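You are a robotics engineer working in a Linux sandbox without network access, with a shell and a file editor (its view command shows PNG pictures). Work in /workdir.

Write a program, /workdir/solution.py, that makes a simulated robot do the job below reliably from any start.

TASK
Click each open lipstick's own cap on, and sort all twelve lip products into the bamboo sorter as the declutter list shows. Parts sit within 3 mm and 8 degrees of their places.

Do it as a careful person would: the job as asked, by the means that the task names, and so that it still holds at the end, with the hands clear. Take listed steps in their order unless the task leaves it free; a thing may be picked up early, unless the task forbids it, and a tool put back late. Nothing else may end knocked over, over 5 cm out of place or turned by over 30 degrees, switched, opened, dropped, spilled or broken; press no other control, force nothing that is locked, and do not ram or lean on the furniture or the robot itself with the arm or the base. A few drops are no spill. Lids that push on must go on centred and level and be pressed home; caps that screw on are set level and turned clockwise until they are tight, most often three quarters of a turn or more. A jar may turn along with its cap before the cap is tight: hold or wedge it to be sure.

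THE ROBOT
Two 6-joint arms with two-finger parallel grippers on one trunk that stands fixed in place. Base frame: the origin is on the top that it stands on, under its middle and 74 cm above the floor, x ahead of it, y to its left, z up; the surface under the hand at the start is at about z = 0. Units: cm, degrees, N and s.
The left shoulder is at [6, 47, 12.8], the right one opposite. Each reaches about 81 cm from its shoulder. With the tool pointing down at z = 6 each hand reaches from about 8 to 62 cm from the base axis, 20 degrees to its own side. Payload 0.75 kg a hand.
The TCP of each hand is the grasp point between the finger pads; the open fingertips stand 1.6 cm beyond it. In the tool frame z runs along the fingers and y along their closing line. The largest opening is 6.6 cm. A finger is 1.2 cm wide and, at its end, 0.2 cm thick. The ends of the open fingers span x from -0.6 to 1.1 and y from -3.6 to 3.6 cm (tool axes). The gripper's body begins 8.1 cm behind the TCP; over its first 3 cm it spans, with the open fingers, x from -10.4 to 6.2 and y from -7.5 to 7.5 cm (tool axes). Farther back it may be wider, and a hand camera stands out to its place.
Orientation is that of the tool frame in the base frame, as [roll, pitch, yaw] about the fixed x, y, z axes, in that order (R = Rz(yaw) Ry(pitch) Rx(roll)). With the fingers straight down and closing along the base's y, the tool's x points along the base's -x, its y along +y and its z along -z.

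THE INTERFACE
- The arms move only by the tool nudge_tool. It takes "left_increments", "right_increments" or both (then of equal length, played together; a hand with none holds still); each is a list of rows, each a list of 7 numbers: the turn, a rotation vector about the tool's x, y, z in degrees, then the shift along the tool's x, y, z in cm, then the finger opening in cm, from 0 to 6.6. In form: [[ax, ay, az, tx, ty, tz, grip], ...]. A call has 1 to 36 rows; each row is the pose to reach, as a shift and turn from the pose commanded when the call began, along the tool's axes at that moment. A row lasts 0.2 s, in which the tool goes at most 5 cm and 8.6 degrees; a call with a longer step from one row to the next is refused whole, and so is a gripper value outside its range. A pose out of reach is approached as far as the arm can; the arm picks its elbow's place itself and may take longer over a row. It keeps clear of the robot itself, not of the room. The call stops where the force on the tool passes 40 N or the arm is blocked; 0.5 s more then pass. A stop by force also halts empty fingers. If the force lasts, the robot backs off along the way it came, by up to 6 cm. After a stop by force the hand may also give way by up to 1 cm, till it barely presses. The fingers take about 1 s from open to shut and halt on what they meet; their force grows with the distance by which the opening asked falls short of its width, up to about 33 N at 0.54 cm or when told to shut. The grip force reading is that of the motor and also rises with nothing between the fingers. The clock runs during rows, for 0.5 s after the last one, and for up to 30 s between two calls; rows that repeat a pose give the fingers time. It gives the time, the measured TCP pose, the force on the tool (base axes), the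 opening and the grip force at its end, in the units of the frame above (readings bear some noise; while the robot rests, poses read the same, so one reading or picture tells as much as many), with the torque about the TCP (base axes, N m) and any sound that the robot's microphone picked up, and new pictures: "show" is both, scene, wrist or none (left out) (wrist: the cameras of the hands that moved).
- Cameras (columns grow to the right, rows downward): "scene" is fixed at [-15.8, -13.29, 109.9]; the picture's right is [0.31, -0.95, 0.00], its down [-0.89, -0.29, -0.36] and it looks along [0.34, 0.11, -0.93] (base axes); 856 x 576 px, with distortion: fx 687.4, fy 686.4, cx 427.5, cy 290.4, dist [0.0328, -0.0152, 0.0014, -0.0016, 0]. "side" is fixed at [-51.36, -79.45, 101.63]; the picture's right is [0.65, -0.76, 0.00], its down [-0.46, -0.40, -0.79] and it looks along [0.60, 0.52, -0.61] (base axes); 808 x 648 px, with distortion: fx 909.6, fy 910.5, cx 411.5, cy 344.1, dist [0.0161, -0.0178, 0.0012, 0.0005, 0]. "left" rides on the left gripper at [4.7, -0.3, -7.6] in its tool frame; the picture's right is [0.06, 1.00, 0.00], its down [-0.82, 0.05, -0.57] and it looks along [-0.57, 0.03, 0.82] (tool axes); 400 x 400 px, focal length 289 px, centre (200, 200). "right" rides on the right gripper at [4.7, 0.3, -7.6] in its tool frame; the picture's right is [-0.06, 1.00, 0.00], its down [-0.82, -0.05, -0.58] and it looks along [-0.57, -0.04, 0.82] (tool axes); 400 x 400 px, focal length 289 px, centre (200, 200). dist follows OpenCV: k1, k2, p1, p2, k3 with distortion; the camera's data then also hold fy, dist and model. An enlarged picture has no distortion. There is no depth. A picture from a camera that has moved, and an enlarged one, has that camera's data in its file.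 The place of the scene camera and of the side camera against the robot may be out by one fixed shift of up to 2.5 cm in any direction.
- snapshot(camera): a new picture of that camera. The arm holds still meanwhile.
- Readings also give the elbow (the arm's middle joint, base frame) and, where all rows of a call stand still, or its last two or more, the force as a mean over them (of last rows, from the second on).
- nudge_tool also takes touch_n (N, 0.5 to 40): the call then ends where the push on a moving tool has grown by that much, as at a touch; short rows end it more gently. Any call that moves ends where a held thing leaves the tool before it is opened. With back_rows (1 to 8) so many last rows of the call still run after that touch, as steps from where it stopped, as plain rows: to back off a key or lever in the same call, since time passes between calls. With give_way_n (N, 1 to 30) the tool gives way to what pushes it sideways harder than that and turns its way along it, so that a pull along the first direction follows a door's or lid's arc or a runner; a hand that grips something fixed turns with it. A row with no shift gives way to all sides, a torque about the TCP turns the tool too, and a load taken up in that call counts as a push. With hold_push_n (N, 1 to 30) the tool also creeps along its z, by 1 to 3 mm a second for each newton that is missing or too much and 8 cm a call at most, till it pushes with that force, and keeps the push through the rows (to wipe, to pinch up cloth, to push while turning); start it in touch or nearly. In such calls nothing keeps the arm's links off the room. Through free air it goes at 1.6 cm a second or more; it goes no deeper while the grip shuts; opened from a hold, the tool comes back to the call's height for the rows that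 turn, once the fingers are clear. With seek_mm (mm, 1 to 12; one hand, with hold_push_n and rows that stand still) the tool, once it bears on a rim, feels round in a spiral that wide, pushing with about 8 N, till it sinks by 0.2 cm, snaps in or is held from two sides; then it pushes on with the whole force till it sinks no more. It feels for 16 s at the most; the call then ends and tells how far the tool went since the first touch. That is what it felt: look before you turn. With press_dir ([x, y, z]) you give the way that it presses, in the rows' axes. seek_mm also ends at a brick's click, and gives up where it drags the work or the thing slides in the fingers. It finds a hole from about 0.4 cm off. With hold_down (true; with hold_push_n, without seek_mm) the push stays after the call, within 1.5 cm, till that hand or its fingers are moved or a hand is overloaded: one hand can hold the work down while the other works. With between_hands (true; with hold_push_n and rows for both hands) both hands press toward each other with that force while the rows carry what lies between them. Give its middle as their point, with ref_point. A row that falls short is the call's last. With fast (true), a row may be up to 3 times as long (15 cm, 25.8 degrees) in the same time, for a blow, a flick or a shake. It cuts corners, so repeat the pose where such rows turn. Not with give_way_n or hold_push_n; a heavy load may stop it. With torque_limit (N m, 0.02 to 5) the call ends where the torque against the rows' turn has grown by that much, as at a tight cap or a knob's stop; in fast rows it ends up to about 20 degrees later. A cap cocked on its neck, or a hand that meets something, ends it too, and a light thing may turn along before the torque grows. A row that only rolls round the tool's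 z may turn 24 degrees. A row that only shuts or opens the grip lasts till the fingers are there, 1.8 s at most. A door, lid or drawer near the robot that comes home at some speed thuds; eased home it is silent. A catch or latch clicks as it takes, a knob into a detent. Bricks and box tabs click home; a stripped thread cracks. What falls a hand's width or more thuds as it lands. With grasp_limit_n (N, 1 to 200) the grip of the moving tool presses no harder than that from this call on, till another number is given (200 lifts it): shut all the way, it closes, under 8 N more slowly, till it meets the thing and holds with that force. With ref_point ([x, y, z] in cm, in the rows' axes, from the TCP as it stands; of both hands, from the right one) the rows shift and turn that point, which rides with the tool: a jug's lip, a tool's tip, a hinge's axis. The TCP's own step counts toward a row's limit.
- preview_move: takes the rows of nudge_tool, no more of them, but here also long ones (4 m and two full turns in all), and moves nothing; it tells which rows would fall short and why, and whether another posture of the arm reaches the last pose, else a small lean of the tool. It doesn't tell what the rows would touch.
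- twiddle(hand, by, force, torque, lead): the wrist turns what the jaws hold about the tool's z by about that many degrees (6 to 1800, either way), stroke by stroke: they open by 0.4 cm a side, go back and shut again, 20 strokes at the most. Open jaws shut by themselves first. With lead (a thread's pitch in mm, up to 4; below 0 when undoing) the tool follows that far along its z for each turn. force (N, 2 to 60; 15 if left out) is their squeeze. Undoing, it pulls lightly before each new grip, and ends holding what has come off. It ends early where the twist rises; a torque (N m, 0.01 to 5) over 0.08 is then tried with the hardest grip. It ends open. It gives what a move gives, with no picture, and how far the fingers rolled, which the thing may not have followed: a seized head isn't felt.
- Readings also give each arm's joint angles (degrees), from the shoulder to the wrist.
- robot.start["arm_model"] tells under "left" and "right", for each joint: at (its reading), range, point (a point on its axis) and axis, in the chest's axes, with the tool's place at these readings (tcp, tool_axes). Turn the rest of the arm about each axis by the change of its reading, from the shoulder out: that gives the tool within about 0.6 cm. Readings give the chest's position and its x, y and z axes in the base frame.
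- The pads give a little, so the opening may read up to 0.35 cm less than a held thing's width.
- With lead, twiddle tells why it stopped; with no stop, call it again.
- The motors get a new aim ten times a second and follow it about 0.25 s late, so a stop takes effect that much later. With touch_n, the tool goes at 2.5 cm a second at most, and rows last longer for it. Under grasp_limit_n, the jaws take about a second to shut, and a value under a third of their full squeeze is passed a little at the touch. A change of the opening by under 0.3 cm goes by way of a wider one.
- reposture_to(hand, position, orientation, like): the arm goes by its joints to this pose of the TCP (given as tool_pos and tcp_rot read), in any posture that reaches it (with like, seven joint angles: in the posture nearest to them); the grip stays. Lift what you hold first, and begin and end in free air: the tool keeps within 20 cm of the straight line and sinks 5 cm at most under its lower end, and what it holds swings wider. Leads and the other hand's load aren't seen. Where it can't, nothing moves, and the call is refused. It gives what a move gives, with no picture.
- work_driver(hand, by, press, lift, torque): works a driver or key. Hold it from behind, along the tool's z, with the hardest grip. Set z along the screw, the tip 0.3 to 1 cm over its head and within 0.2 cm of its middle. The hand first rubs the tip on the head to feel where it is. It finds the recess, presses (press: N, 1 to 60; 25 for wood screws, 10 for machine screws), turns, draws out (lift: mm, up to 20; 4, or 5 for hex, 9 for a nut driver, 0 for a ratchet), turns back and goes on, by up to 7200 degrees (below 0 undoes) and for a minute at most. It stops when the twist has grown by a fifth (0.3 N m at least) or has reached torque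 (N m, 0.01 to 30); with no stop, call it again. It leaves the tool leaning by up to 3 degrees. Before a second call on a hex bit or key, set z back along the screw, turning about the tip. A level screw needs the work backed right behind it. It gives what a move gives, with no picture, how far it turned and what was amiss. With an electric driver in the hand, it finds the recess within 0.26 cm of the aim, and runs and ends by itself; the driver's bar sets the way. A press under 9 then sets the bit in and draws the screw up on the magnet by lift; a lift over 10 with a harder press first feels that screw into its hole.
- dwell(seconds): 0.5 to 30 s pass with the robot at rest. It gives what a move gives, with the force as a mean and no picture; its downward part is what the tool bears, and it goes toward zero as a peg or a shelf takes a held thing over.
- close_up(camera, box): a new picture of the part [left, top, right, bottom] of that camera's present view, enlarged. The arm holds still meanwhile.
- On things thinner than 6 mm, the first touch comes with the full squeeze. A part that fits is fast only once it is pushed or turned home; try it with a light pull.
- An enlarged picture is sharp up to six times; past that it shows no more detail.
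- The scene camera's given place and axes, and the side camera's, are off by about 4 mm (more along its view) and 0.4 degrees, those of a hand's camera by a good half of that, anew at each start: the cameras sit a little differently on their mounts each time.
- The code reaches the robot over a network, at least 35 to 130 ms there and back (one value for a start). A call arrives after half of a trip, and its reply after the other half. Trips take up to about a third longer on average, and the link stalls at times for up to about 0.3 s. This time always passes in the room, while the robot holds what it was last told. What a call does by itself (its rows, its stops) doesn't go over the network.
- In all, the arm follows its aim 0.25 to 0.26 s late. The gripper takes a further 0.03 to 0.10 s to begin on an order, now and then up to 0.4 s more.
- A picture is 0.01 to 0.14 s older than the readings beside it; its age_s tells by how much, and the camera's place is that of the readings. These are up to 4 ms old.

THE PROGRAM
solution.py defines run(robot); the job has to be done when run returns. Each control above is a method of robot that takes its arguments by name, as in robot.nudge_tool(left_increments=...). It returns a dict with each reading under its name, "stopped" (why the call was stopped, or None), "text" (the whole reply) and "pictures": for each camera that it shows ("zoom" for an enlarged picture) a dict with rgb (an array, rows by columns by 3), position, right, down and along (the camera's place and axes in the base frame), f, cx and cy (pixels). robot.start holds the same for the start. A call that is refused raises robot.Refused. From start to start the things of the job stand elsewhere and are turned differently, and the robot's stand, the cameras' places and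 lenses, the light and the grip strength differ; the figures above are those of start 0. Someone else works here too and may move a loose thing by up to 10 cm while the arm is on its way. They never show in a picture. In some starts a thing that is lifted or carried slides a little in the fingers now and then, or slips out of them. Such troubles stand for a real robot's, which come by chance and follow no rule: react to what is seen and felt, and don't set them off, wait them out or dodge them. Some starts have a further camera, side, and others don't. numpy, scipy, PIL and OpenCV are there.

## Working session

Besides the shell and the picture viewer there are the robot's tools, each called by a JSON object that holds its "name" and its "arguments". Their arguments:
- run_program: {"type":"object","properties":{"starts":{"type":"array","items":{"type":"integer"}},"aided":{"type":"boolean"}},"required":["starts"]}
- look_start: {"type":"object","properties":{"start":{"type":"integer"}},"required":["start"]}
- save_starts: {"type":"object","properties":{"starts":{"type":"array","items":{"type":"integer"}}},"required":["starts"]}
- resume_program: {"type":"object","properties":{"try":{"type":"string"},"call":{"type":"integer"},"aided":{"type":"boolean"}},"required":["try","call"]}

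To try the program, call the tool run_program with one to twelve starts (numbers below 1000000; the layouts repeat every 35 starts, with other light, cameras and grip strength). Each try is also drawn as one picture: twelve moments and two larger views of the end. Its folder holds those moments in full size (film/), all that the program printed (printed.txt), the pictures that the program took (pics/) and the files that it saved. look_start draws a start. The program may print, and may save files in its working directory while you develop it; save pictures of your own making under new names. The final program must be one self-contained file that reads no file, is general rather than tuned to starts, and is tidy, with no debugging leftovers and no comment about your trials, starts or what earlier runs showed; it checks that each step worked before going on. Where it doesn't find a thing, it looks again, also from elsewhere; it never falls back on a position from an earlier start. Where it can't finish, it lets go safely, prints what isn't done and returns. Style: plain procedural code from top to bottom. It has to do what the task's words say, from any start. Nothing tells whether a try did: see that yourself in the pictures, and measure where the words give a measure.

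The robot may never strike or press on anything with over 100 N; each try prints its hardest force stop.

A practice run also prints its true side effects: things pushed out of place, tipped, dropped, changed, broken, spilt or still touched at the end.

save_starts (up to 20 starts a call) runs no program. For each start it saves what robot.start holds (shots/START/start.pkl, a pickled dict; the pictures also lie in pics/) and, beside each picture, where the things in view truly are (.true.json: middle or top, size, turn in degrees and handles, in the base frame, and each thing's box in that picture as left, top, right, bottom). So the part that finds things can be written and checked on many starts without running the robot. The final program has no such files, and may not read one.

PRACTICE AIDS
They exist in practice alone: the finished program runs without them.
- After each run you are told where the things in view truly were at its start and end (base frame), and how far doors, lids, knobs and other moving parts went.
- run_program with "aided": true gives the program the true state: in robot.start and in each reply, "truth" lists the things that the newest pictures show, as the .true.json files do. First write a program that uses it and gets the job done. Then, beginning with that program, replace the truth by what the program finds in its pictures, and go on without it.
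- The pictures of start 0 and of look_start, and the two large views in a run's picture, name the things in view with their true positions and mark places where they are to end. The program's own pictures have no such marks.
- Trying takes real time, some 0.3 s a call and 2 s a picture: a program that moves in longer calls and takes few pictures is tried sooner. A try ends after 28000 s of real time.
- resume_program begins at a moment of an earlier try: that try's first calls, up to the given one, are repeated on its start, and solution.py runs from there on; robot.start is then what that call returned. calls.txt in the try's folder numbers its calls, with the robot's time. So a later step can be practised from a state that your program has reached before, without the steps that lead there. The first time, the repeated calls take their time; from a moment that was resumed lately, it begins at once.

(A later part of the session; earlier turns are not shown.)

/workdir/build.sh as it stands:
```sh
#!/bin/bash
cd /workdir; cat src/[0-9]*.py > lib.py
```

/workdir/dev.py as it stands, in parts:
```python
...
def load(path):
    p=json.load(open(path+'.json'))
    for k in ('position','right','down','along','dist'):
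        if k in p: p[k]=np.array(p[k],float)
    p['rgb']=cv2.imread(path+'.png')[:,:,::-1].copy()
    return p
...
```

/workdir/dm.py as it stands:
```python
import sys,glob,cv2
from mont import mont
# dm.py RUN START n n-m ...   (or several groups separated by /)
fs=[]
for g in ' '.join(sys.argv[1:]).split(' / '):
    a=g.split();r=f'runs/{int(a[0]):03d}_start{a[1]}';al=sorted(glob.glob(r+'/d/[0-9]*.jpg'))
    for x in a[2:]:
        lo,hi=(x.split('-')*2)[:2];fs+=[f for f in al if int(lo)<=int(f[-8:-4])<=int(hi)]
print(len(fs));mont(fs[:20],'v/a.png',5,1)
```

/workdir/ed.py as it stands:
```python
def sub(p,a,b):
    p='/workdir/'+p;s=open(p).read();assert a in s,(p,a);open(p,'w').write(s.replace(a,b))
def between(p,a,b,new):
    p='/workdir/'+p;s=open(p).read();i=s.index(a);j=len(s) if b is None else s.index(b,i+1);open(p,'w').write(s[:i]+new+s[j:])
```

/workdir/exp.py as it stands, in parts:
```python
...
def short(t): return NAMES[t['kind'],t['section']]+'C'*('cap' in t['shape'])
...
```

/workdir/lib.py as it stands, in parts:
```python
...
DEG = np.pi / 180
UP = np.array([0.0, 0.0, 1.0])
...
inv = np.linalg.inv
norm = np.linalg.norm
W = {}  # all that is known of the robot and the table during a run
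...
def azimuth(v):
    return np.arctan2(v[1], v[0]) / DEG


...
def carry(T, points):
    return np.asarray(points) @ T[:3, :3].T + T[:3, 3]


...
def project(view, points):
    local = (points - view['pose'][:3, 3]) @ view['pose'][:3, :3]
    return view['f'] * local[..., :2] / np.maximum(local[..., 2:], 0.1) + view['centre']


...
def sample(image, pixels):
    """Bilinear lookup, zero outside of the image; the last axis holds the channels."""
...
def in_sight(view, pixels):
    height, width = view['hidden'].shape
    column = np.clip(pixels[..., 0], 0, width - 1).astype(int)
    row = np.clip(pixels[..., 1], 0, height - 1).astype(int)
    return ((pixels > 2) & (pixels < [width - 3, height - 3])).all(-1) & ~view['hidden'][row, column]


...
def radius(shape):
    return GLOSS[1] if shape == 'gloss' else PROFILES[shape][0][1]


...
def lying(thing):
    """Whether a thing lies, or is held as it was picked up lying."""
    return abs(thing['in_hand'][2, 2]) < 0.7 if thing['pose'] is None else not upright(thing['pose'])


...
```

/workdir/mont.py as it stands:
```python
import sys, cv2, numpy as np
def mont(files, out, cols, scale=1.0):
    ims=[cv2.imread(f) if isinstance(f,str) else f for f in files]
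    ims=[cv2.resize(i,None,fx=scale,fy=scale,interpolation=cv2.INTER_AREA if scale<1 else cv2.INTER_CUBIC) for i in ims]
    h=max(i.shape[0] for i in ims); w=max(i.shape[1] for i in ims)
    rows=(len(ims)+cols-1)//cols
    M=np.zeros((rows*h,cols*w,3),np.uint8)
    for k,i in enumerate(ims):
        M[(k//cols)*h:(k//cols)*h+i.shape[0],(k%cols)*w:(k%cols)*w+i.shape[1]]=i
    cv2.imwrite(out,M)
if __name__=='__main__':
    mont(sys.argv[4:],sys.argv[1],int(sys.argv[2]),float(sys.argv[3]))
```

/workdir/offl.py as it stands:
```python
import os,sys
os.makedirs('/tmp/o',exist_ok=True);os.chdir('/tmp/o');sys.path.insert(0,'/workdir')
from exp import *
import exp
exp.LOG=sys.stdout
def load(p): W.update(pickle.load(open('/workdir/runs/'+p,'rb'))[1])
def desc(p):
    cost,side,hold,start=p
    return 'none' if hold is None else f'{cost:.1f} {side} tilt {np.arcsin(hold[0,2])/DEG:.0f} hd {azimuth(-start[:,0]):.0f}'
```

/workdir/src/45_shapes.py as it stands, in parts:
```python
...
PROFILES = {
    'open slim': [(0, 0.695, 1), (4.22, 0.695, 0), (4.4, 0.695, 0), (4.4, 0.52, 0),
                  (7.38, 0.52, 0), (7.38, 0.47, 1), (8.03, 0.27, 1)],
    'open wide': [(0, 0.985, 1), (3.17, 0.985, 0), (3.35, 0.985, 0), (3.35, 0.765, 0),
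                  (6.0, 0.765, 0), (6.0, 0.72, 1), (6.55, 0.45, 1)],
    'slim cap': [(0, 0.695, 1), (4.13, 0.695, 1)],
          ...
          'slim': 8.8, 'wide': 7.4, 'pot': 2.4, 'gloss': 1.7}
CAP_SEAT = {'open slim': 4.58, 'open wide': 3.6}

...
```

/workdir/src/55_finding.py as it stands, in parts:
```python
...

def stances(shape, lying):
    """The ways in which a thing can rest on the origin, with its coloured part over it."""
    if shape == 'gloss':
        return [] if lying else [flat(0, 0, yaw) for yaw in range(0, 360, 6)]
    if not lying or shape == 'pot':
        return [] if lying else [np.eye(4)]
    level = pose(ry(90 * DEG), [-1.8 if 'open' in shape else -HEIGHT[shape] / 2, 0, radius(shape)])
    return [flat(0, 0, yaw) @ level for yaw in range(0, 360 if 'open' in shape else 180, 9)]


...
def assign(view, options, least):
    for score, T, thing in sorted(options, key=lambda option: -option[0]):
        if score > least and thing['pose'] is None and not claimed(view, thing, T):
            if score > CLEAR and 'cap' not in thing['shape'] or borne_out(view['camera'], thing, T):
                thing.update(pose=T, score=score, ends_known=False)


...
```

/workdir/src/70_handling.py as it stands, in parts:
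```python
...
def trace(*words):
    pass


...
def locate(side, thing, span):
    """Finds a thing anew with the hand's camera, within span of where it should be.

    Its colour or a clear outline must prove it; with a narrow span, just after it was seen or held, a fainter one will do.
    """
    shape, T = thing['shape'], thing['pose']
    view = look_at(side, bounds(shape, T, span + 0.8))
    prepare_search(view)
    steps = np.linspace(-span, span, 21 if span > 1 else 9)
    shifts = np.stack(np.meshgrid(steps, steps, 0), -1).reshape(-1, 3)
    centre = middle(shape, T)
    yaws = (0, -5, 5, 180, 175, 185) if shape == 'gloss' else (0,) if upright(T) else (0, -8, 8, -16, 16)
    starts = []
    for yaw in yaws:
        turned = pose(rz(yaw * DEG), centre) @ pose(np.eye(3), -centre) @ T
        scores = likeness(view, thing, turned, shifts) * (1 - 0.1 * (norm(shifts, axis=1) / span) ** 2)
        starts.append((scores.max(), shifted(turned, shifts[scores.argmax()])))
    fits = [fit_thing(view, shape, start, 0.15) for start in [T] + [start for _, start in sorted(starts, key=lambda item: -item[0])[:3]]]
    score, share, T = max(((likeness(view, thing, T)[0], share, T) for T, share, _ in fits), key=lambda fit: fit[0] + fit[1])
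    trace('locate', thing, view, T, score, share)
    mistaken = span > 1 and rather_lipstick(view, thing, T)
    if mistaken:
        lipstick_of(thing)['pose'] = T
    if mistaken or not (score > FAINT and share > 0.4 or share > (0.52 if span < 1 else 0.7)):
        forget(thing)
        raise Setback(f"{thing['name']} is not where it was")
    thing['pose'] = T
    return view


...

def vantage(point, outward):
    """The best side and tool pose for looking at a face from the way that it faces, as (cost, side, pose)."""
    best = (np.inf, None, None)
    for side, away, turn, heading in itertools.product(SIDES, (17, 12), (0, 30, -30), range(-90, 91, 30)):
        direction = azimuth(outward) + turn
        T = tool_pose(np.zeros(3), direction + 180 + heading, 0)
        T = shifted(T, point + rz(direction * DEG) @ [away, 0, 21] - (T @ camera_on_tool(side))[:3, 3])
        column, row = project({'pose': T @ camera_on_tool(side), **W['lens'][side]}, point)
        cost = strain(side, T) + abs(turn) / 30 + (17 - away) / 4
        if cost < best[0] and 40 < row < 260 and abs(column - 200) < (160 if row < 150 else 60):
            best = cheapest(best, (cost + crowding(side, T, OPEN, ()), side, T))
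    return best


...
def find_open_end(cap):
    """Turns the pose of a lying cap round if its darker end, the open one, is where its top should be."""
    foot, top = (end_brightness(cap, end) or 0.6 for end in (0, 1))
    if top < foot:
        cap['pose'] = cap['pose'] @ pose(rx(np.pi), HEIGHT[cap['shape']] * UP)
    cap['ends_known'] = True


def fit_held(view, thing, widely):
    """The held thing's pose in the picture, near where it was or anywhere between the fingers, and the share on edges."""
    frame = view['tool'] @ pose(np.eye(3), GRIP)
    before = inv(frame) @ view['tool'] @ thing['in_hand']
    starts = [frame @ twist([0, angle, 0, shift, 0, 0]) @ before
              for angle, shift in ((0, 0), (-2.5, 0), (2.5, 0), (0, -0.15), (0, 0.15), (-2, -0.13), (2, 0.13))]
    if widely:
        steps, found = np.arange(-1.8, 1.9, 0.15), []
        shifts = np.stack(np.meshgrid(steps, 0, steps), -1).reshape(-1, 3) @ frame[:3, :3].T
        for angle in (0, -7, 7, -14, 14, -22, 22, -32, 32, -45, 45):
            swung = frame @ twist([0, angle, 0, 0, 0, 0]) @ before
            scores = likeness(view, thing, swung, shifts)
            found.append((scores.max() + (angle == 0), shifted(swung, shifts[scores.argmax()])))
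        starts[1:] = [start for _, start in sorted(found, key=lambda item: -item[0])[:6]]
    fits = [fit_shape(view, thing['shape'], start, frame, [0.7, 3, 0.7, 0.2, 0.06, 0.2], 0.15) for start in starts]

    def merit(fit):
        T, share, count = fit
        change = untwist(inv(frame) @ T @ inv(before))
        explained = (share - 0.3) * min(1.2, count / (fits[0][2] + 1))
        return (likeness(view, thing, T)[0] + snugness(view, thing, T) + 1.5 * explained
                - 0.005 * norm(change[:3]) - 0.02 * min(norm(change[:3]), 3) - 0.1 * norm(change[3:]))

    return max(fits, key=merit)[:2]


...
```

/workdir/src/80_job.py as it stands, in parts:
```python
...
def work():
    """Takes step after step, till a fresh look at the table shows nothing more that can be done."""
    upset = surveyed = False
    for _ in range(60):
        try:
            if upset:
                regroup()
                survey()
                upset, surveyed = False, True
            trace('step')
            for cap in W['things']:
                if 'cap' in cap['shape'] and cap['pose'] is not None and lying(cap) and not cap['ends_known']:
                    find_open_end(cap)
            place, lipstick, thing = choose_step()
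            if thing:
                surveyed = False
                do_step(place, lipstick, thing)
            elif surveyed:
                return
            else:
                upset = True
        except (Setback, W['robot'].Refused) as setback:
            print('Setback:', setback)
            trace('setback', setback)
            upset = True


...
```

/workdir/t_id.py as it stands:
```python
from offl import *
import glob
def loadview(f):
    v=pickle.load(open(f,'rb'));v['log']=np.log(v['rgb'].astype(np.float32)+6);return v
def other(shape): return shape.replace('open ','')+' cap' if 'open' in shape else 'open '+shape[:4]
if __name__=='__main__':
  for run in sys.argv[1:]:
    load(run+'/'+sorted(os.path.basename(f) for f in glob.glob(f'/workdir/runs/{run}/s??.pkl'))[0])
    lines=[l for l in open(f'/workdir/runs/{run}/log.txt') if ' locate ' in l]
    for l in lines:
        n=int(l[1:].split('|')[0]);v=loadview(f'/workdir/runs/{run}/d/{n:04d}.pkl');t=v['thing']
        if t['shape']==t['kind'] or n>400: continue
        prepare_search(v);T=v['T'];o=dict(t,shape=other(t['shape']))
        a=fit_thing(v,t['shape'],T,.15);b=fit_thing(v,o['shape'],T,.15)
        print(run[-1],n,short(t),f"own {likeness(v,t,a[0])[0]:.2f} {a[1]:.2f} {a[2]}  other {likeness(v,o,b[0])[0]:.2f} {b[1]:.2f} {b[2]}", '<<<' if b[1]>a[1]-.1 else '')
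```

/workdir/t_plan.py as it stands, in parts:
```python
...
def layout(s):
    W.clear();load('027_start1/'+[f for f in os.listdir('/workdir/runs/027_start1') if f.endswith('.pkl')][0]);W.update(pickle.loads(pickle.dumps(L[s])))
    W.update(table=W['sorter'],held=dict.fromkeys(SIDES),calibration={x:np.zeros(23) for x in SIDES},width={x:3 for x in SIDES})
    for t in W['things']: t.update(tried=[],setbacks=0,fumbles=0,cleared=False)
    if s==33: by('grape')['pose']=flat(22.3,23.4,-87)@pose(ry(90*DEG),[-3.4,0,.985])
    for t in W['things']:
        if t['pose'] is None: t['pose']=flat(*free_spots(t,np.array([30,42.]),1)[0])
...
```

```bash
cd /workdir; python3 dm.py 28 7 18 19 24 / 28 34 18 20 57 59 92 94 99 114 116 122 125 133 136; for s in 11 33; do echo "--- $s"; grep -v "fixture\|calibration\|push" runs/028_start$s/log.txt | cut -c1-130 | head -70; done
```

```text
16
--- 11
[14|162] borne tangerineC 0.96 0.90 [26.17 41.05  0.  ] 
[15|164] borne grapeC 0.90 0.89 [46.17 47.55  0.  ] 
[16|167] borne magentaC 0.86 0.93 [25.38 26.85  0.  ] 
[17|169] borne toffeeC 0.87 0.80 [21.48 44.01  0.  ] 
[18|170] borne wineC 0.81 0.81 [46.   21.34 -0.  ] 
[19|202] borne magenta 0.56 0.71 [20.69 31.49  0.99] lying
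[20|203] borne sandC 0.59 0.88 [19.98 39.29  0.  ] 
[21|205] borne grape 0.57 0.71 [28.81 32.91  0.99] lying
[22|207] borne sand 0.50 0.70 [42.37 42.09  0.7 ] 
[22|207] found scene sand:48 sandC:50 magenta:50L grape:49L
[56|394] == plan magenta 1.17 left tilt 90.00 heading 178.68 [16.68 31.56  2.  ] -> [17.37 14.71  0.98]
[59|437] locate magenta 0.62 0.61 [20.92 31.67  0.98] moved [ 0.19  0.19 -0.  ]
[61|441] locate magenta 0.85 0.71 [20.77 31.69  0.98] moved [-0.15  0.03 -0.  ]
[63|446] grip [-0.03 -0.14 -0.02] [ 0.52 -0.11 -0.12]
[64|449] width 1.90
[66|455] held magenta 0.88 0.69 change [-0.01 -0.36  0.47 -0.05 -0.03  0.03]
[68|471] held magenta 0.88 0.71 change [ 0.   -0.59 -0.1  -0.01 -0.    0.03]
[68|471] askew [-0.02 -0.01  0.07]
[70|478] held magenta 0.85 0.71 change [-0.01  1.26  0.1   0.04  0.02 -0.09]
[70|478] lined up [ 0.22  0.07 -0.18] 1.18
[75|486] held magenta 0.84 0.68 change [ 0.   -0.42  0.05 -0.01  0.01  0.02]
[75|486] down [-0.06  0.28 -0.01] 0.28
[78|493] locate magenta 0.84 0.75 [17.48 14.43  0.99] moved [0.05 0.   0.  ]
[78|518] == plan magenta 2.70 left tilt 62.00 heading -71.11 [19.32  9.06  1.72] -> [21.5  5.5  0. ]
[80|546] locate magenta 0.59 0.72 [17.52 14.49  0.99] moved [ 0.04  0.06 -0.  ]
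[82|550] locate magenta 0.67 0.67 [17.48 14.46  0.99] moved [-0.04 -0.03  0.  ]
[85|556] grip [0.01 0.01 0.02] [0.18 0.64 0.26]
[86|558] width 1.43
[88|562] held magenta 0.60 0.75 change [-0.26 -0.1   0.49  0.04 -0.02  0.03]
[90|577] held magenta 0.56 0.68 change [ 0.37  0.27 -0.7   0.07 -0.    0.01]
[90|577] askew [-1.34 -0.1   0.  ]
[92|582] held magenta 0.47 0.70 change [ 0.08  1.24 -0.17 -0.    0.01  0.04]
[92|582] lined up [0.05 0.01 0.06] 2.10
[95|587] held magenta 0.43 0.68 change [-0.07  0.19  0.15  0.   -0.01 -0.01]
[95|587] down [-0.01  0.02 -0.29] 1.84
[98|595] locate magenta 0.59 0.50 [20.79  5.28  0.  ] moved [-0.73 -0.2   0.  ]
[98|615] == plan grape 1.21 left tilt -90.00 heading -9.37 [25.52 33.41  2.  ] -> [10.6  -8.38  0.98]
[101|653] locate grape 0.74 0.68 [28.83 32.99  0.98] moved [-0.    0.12 -0.  ]
[103|658] locate grape 0.83 0.66 [28.82 32.97  0.98] moved [-0.01 -0.02 -0.  ]
[105|663] grip [-0.11  0.01 -0.06] [-0.44  0.41  0.24]
[106|665] width 1.87
[108|670] held grape 0.71 0.65 change [-0.01 -0.97  0.51 -0.03 -0.02  0.05]
[110|690] held grape 0.78 0.73 change [ 0.01  0.31 -0.12  0.03  0.   -0.05]
[110|690] askew [-1.07  0.13 -0.18]
[113|699] held grape 0.75 0.69 change [ 0.   -0.04 -0.08 -0.03 -0.    0.03]
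[113|699] lined up [-0.04  0.04  0.08] 1.00
[117|706] held grape 0.77 0.65 change [ 0.01 -1.38  0.03  0.    0.01  0.  ]
[117|706] down [-0.09  0.13 -0.06] 0.67
[120|712] locate grape 0.82 0.74 [10.68 -8.53  0.98] moved [-0.   -0.02 -0.  ]
[120|714] == plan grape 2.68 right tilt 62.00 heading 83.31 [11.35 -2.89  1.72] -> [21.5 -9.5  0. ]
[125|743] locate grape 0.69 0.71 [10.63 -8.55  0.98] moved [-0.05 -0.02 -0.  ]
[127|748] locate grape 0.70 0.78 [10.63 -8.56  0.98] moved [ 0.   -0.02 -0.  ]
[130|755] grip [-0.01 -0.1  -0.1 ] [ 0.14  0.72 -0.08]
[131|758] width 1.45
[133|763] held grape 0.67 0.72 change [-0.2   1.29  0.37 -0.09 -0.02  0.12]
[136|784] held grape 0.63 0.72 change [ 0.2  -0.41 -0.37  0.11 -0.    0.05]
[136|784] askew [ 1.23  0.08 -0.  ]
[138|789] held grape 0.56 0.74 change [-0.02 -0.27  0.04  0.   -0.01 -0.02]
[138|789] lined up [0.05 0.04 0.04] 1.41
[142|796] held grape 0.52 0.72 change [ 0.08 -0.53 -0.15 -0.    0.   -0.  ]
[142|796] down [-0.    0.06 -0.22] 2.20
[145|805] locate grape 0.67 0.57 [21.75 -9.84  0.  ] moved [ 0.25 -0.28  0.  ]
--- 33
[14|166] borne tangerineC 0.96 0.86 [25.18 39.57 -0.  ] 
[15|168] borne magentaC 0.92 0.96 [45.87 32.32  0.  ] 
[16|170] borne toffeeC 0.85 0.81 [46.97 37.42  0.  ] 
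[17|171] borne grapeC 0.80 0.89 [19.68 10.67  0.  ] 
[18|173] borne wineC 0.81 0.78 [24.47 34.68 -0.  ] 
[18|173] rather the KEEP slim lipstick's cap 0.46
[19|196] borne grape 0.46 0.44 [25.55 23.68  0.99] lying
[20|198] borne sandC 0.54 0.85 [23.87 17.65 -0.  ] 
[21|200] borne sand 0.54 0.77 [40.59 37.76  0.7 ] 
[21|200] found scene sand:44 sandC:46 grape:0NONE
[57|342] found left -10 24 sand:44 sandC:46 grape:0NONE
[60|353] borne grape 0.30 0.42 [25.54 24.56  0.99] lying
[61|354] borne grape 0.35 0.41 [22.37 23.6   0.99] lying
[61|354] found left -45 24 sand:44 sandC:46 grape:0NONE
[63|363] found left -85 24 sand:44 sandC:46 grape:63L
[63|367] == plan grape 2.76 left tilt 62.00 heading -176.61 [19.86 23.38  1.72] -> [15.5  5.5  0. ]
[65|382] locate grape 0.61 0.68 [25.56 23.65  0.98] moved [ 0.03 -0.06 -0.  ]
[67|386] locate grape 0.73 0.73 [25.55 23.68  0.99] moved [-0.01  0.03  0.  ]
[70|394] grip [0.04 0.09 0.03] [-0.05 -0.43  0.76]
[71|397] width 1.44
[73|402] held grape 0.67 0.76 change [-0.32  0.69  0.62 -0.17  0.    0.15]
[75|416] held grape 0.34 0.77 change [ 0.06 -1.2  -0.1   0.01 -0.02  0.02]
[75|416] askew [-0.81 -1.44  0.  ]
[77|421] held grape 0.33 0.77 change [-0.    0.42  0.   -0.   -0.    0.01]
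[77|421] askew [-0.58  0.06  0.  ]
[79|427] held grape 0.28 0.75 change [-0.01  0.47  0.01  0.    0.   -0.  ]
[79|427] lined up [ 0.19  0.1  -0.13] 0.62
[83|433] held grape 0.23 0.76 change [ 0.03  0.03 -0.06  0.   -0.   -0.01]
[83|433] down [ 0.15  0.1  -0.19] 0.45
[86|440] locate grape 0.48 0.59 [14.77  5.41  0.  ] moved [-0.58  0.01  0.  ]
```

View /workdir/v/a.png

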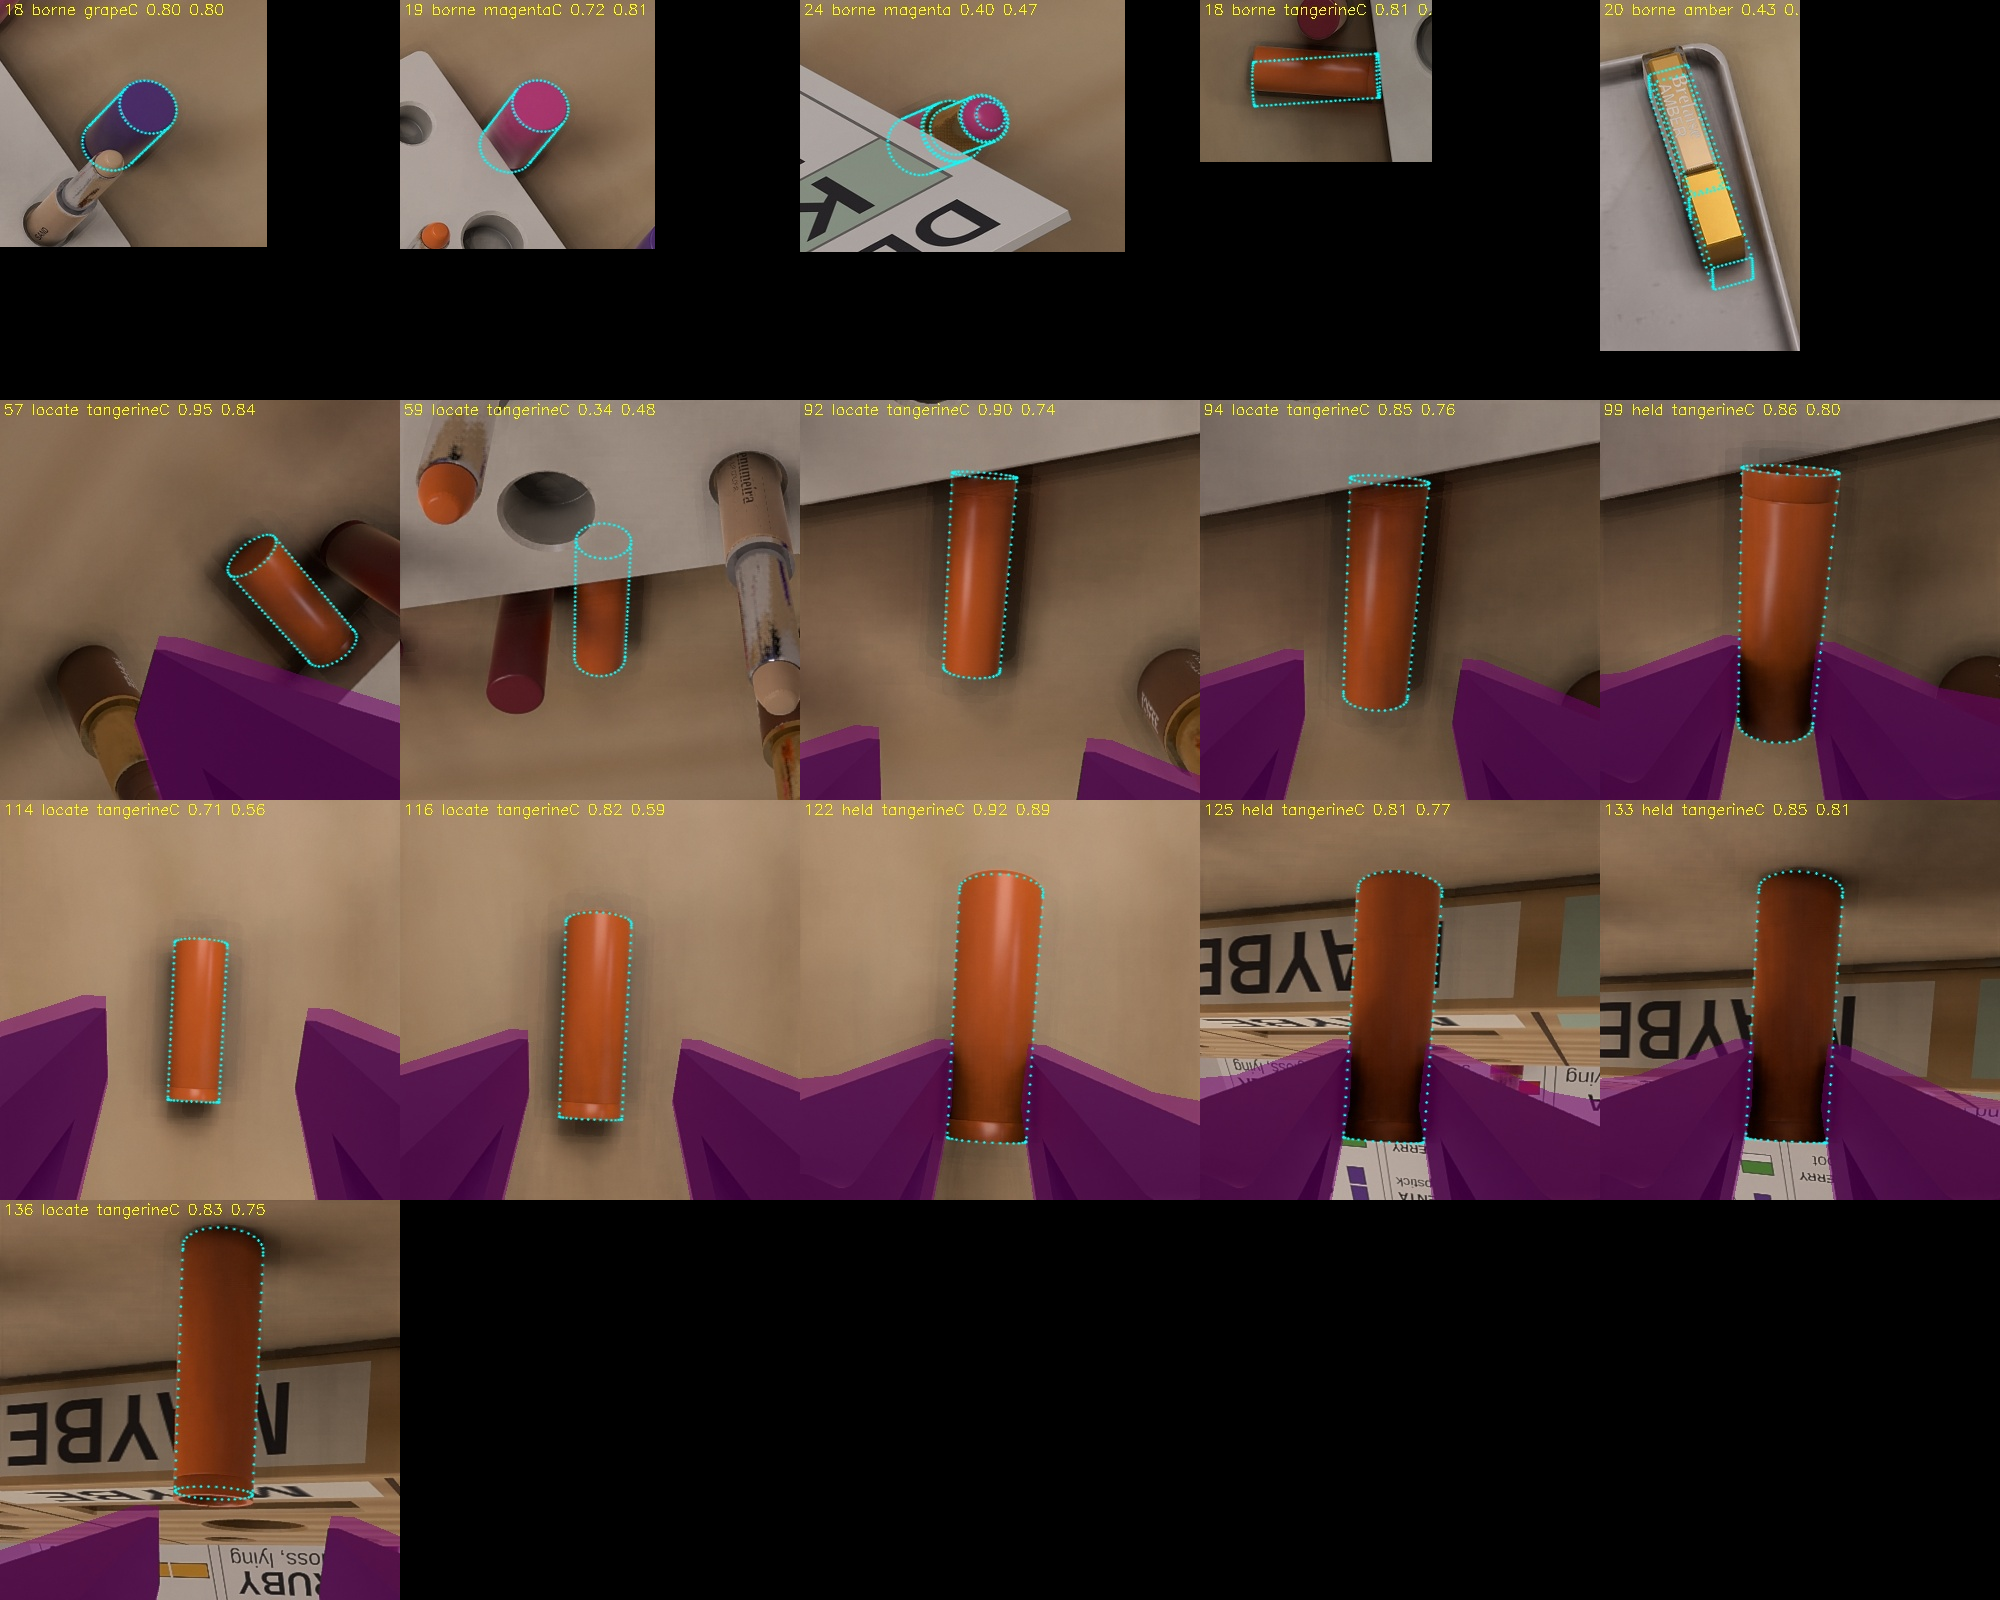

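```bash
cd /workdir; grep "tangerineC" runs/027_start6/log.txt | grep "held\|locate" | head -4 | cut -c1-60; python3 - <<'E'
import pickle,cv2,numpy as np,glob
fs=['028_start34/d/0057','028_start34/d/0136','028_start34/d/0099','027_start6/d/0151','027_start6/d/0157','027_start3/d/0205']
ims=[]
for f in fs:
    g=glob.glob('runs/'+f+'.pkl') or sorted(glob.glob('runs/'+f[:-1]+'*.pkl'))
    v=pickle.load(open(g[0],'rb'));im=(255*(v['rgb']/255.)**.7).astype(np.uint8);ims.append(cv2.resize(im,None,fx=1.6,fy=1.6,interpolation=cv2.INTER_CUBIC))
cv2.imwrite('v/a.png',np.vstack([np.hstack(ims[:3]),np.hstack(ims[3:])])[:,:,::-1])
E
ls runs/028_start34/pics | tail -5; ls runs/028_start34/film
```

```text
[149|603] locate tangerineC 0.99 0.95 [26.41 31.26 -0.  ] mo
[151|607] locate tangerineC 0.97 0.86 [26.41 31.26 -0.  ] mo
[157|619] held tangerineC 0.97 0.88 change [-0.29  0.84  0.0
[159|627] held tangerineC 0.57 0.95 change [-0.02 -0.91  0. 
152_zoom.png
156_zoom.json
156_zoom.png
159_zoom.json
159_zoom.png
00_0s.png
01_11s.png
02_55s.png
03_87s.png
04_102s.png
05_123s.png
06_145s.png
07_168s.png
08_195s.png
09_258s.png
10_297s.png
11_330s.png
```

View /workdir/v/a.png

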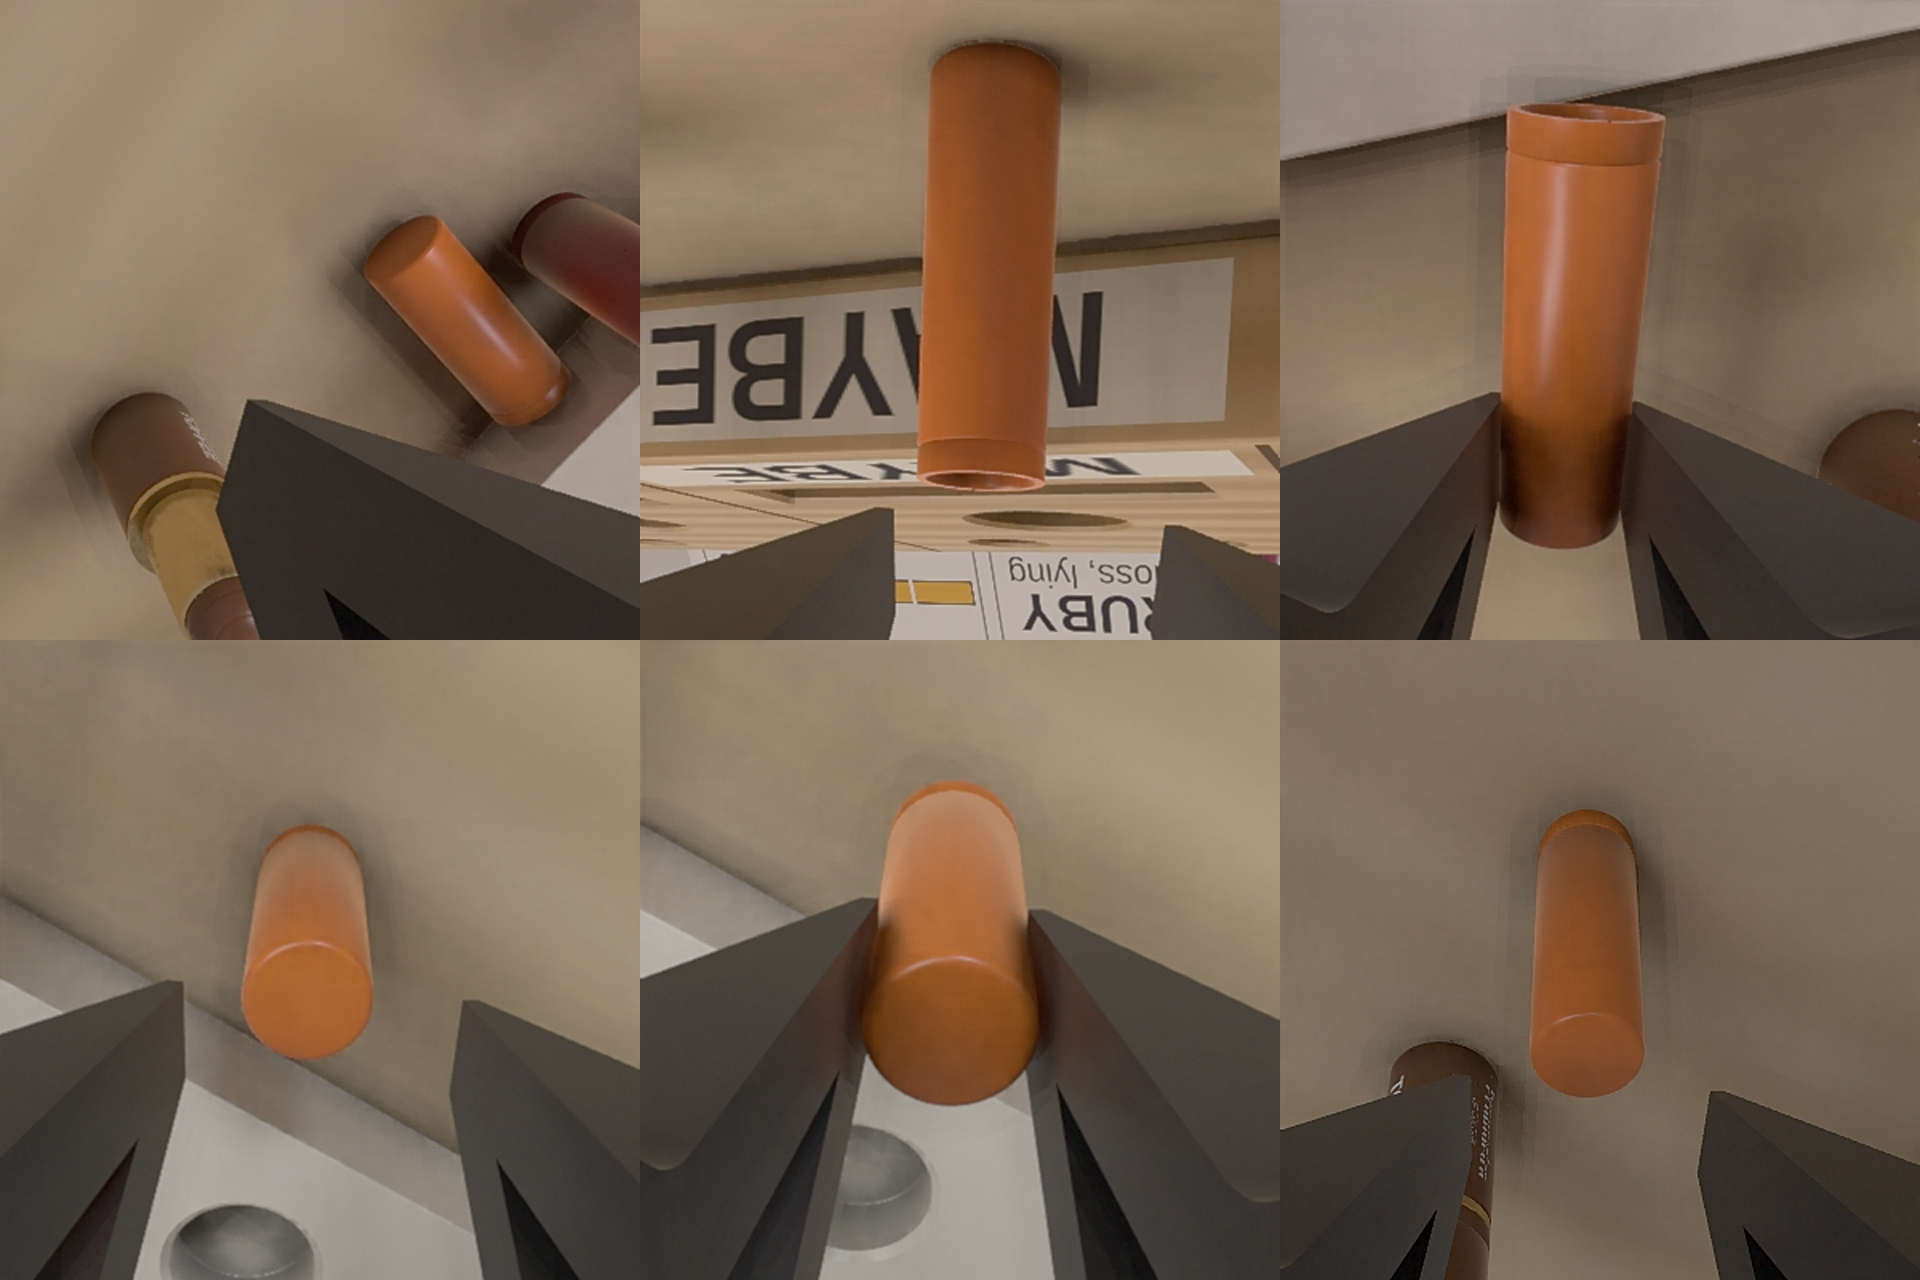

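```bash
cd /workdir; export OMP_NUM_THREADS=1 OPENBLAS_NUM_THREADS=1; cat > t_ring.py <<'E'
from t_id import *
def profile(v,shape,T,hs):
    facing=azimuth(carry(inv(T),v['pose'][:3,3]));a=(facing+np.linspace(-50,50,21))*DEG
    pts=radius(shape)*np.c_[np.cos(a),np.sin(a),0*a]+hs[:,None,None]*UP
    px=project(v,carry(T,pts));val=sample(v['log'],px);ok=in_sight(v,px)
    return val,ok
if __name__=='__main__':
  load('027_start1/'+[f for f in os.listdir('/workdir/runs/027_start1') if f.endswith('.pkl')][0])
  rows={}
  for run in ['028_start34','027_start1','027_start5']:
    for l in open(f'/workdir/runs/{run}/log.txt'):
        if ' held ' not in l: continue
        n=int(l[1:].split('|')[0]);v=loadview(f'/workdir/runs/{run}/d/{n:04d}.pkl');t=v['thing'];sh=t['shape']
        if sh in('pot','gloss') or 'open' in sh: continue
        key=(sh,run,short(t));rows.setdefault(key,[])
        if len(rows[key])>=(2 if '028' not in run else 8): continue
        val,ok=profile(v,sh,v['T'],np.arange(-.2,9,.01))
        im=(np.exp(val*.7)/260**.7*255).clip(0,255).astype(np.uint8).transpose(1,0,2).copy();im[~ok.T]=0
        im=cv2.resize(im,None,fx=1,fy=1.6);cv2.putText(im,f'{run[-2:]} {n} {short(t)}',(600,14),0,.45,(255,255,0));rows[key].append(im)
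  cols=[np.vstack([im for k in sorted(rows) if ('cap' in k[0])==c for im in rows[k]]) for c in (True,False)]
  h=max(len(c) for c in cols);cols=[np.pad(c,((0,h-len(c)),(0,10),(0,0))) for c in cols]
  for c in cols:
    for z in range(9): c[:6,20+100*z]=255
  cv2.imwrite('/workdir/v/a.png',np.hstack(cols)[:,:,::-1])
E
python3 t_ring.py
```

```text
(no output)
```

View /workdir/v/a.png

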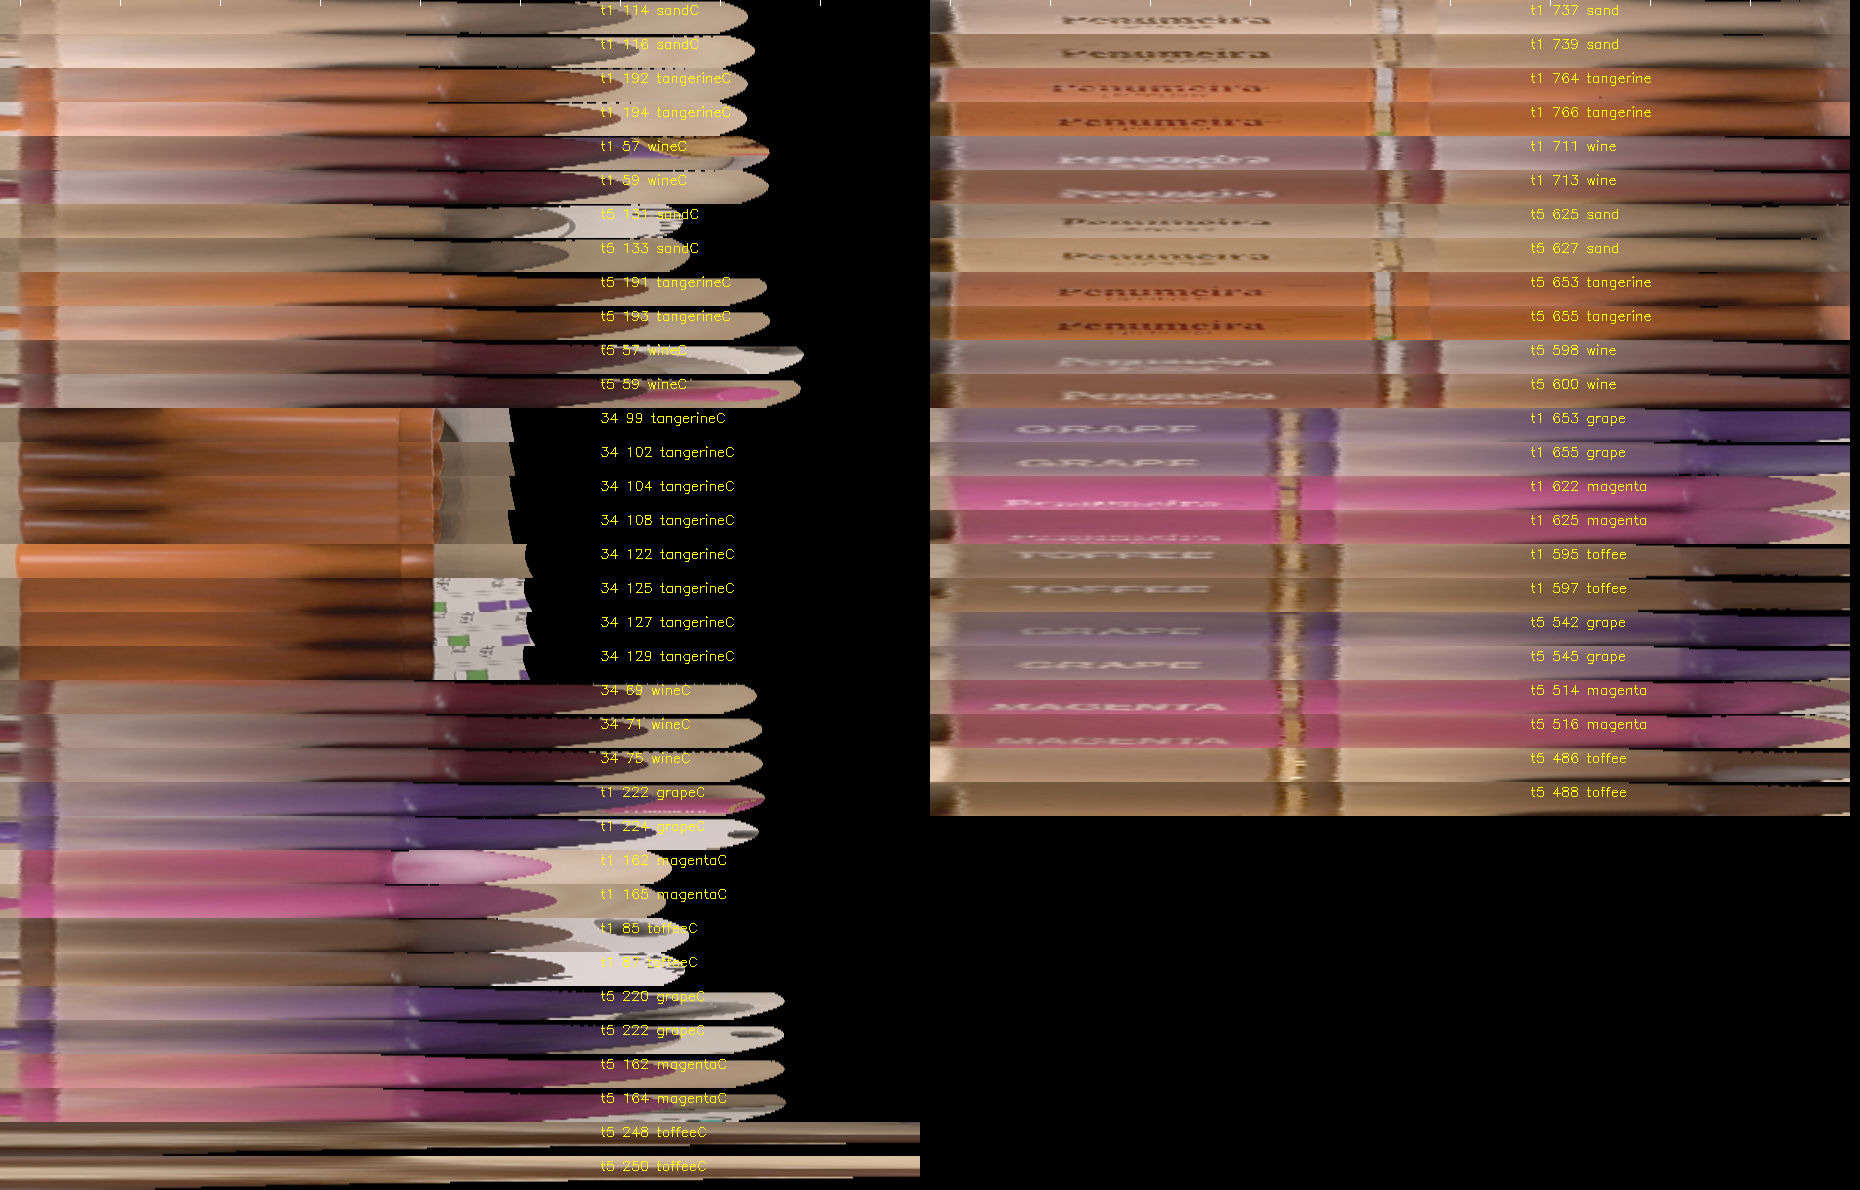

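```bash
cd /workdir; export OMP_NUM_THREADS=1 OPENBLAS_NUM_THREADS=1; python3 - <<'E'
from ed import *
between('src/70_handling.py','def vantage(','def fit_held(','')
sub('src/70_handling.py','''    thing['pose'] = T
    return view
''','''    thing['pose'] = T
''')
sub('src/80_job.py','''            for cap in W['things']:
                if 'cap' in cap['shape'] and cap['pose'] is not None and lying(cap) and not cap['ends_known']:
                    find_open_end(cap)
''','')
sub('src/55_finding.py',", ends_known=False)",")")
sub('src/45_shapes.py','''CAP_SEAT = {''','''MARK = {'slim cap': 0.35, 'wide cap': 0.35, 'slim': 4.83, 'wide': 3.25}  # the height of a line that tells the ends apart
CAP_SEAT = {''')
sub('src/55_finding.py','''def stances(''','''def line_strength(view, shape, T, height):
    """How sharp a line runs round the thing at about that height."""
    angles = (azimuth(carry(inv(T), view['pose'][:3, 3])) + np.linspace(-50, 50, 21)) * DEG
    ring = radius(shape) * np.c_[np.cos(angles), np.sin(angles), 0 * angles]
    heights = height + np.arange(-0.15, 0.151, 0.01)
    shades = sample(view['log'], project(view, carry(T, ring + heights[:, None, None] * UP)))
    return norm(np.median(shades[6:] + shades[:-6] - 2 * shades[3:-3], 1), axis=1).max()


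def wrong_way_round(view, shape, T):
    """Whether the line that marks a cap's mouth shows clearly at the other end."""
    right, wrong = (line_strength(view, shape, T, height) for height in (MARK[shape], PROFILES[shape][-1][0] - MARK[shape]))
    trace('mark', right, wrong)
    return wrong > 1.2 * right


def stances(''')
E
./build.sh; cat > /tmp/t.py <<'E'
import sys;sys.path.insert(0,'/workdir')
from t_id import *
load('027_start1/'+[f for f in os.listdir('/workdir/runs/027_start1') if f.endswith('.pkl')][0])
seen={}
for run in ['028_start34','027_start1']:
    for l in open(f'/workdir/runs/{run}/log.txt'):
        if ' held ' not in l and not ('028' in run and (' locate ' in l or ' borne ' in l)): continue
        n=int(l[1:].split('|')[0]);v=loadview(f'/workdir/runs/{run}/d/{n:04d}.pkl');t=v['thing'];sh=t['shape']
        if sh not in MARK: continue
        k=(run,short(t));seen[k]=seen.get(k,0)+1
        if '028' in run and short(t)!='tangerineC' or '028' not in run and seen[k]>2: continue
        print(run[-2:],n,l.split()[1],short(t),*[f"{line_strength(v,sh,v['T'],h):.3f}" for h in (MARK[sh],PROFILES[sh][-1][0]-MARK[sh])])
E
python3 /tmp/t.py
```

```text
34 18 borne tangerineC 0.016 0.078
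34 57 locate tangerineC 0.013 0.134
34 59 locate tangerineC 0.016 0.003
34 92 locate tangerineC 0.027 0.327
34 94 locate tangerineC 0.032 0.291
34 99 held tangerineC 0.070 0.945
34 102 held tangerineC 0.044 0.614
34 104 held tangerineC 0.037 0.544
34 108 held tangerineC 0.032 0.493
34 111 locate tangerineC 0.014 0.321
34 114 locate tangerineC 0.009 0.361
34 116 locate tangerineC 0.009 0.567
34 122 held tangerineC 0.014 1.433
34 125 held tangerineC 0.037 0.255
34 127 held tangerineC 0.042 0.155
34 129 held tangerineC 0.044 0.167
34 133 held tangerineC 0.056 0.330
34 136 locate tangerineC 0.067 0.312
t1 57 held wineC 0.873 0.022
t1 59 held wineC 0.801 0.024
t1 85 held toffeeC 0.682 0.027
t1 87 held toffeeC 0.635 0.021
t1 114 held sandC 0.097 0.021
t1 116 held sandC 0.116 0.009
t1 162 held magentaC 0.525 0.023
t1 165 held magentaC 0.223 0.016
t1 192 held tangerineC 0.358 0.017
t1 194 held tangerineC 0.411 0.031
t1 222 held grapeC 0.560 0.013
t1 224 held grapeC 0.650 0.010
t1 595 held toffee 0.588 0.180
t1 597 held toffee 0.468 0.221
t1 622 held magenta 0.131 0.021
t1 625 held magenta 0.529 0.033
t1 653 held grape 0.457 0.112
t1 655 held grape 0.490 0.129
t1 711 held wine 0.598 0.002
t1 713 held wine 0.415 0.004
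t1 737 held sand 0.023 0.003
t1 739 held sand 0.092 0.004
t1 764 held tangerine 0.211 0.016
t1 766 held tangerine 0.380 0.015
```

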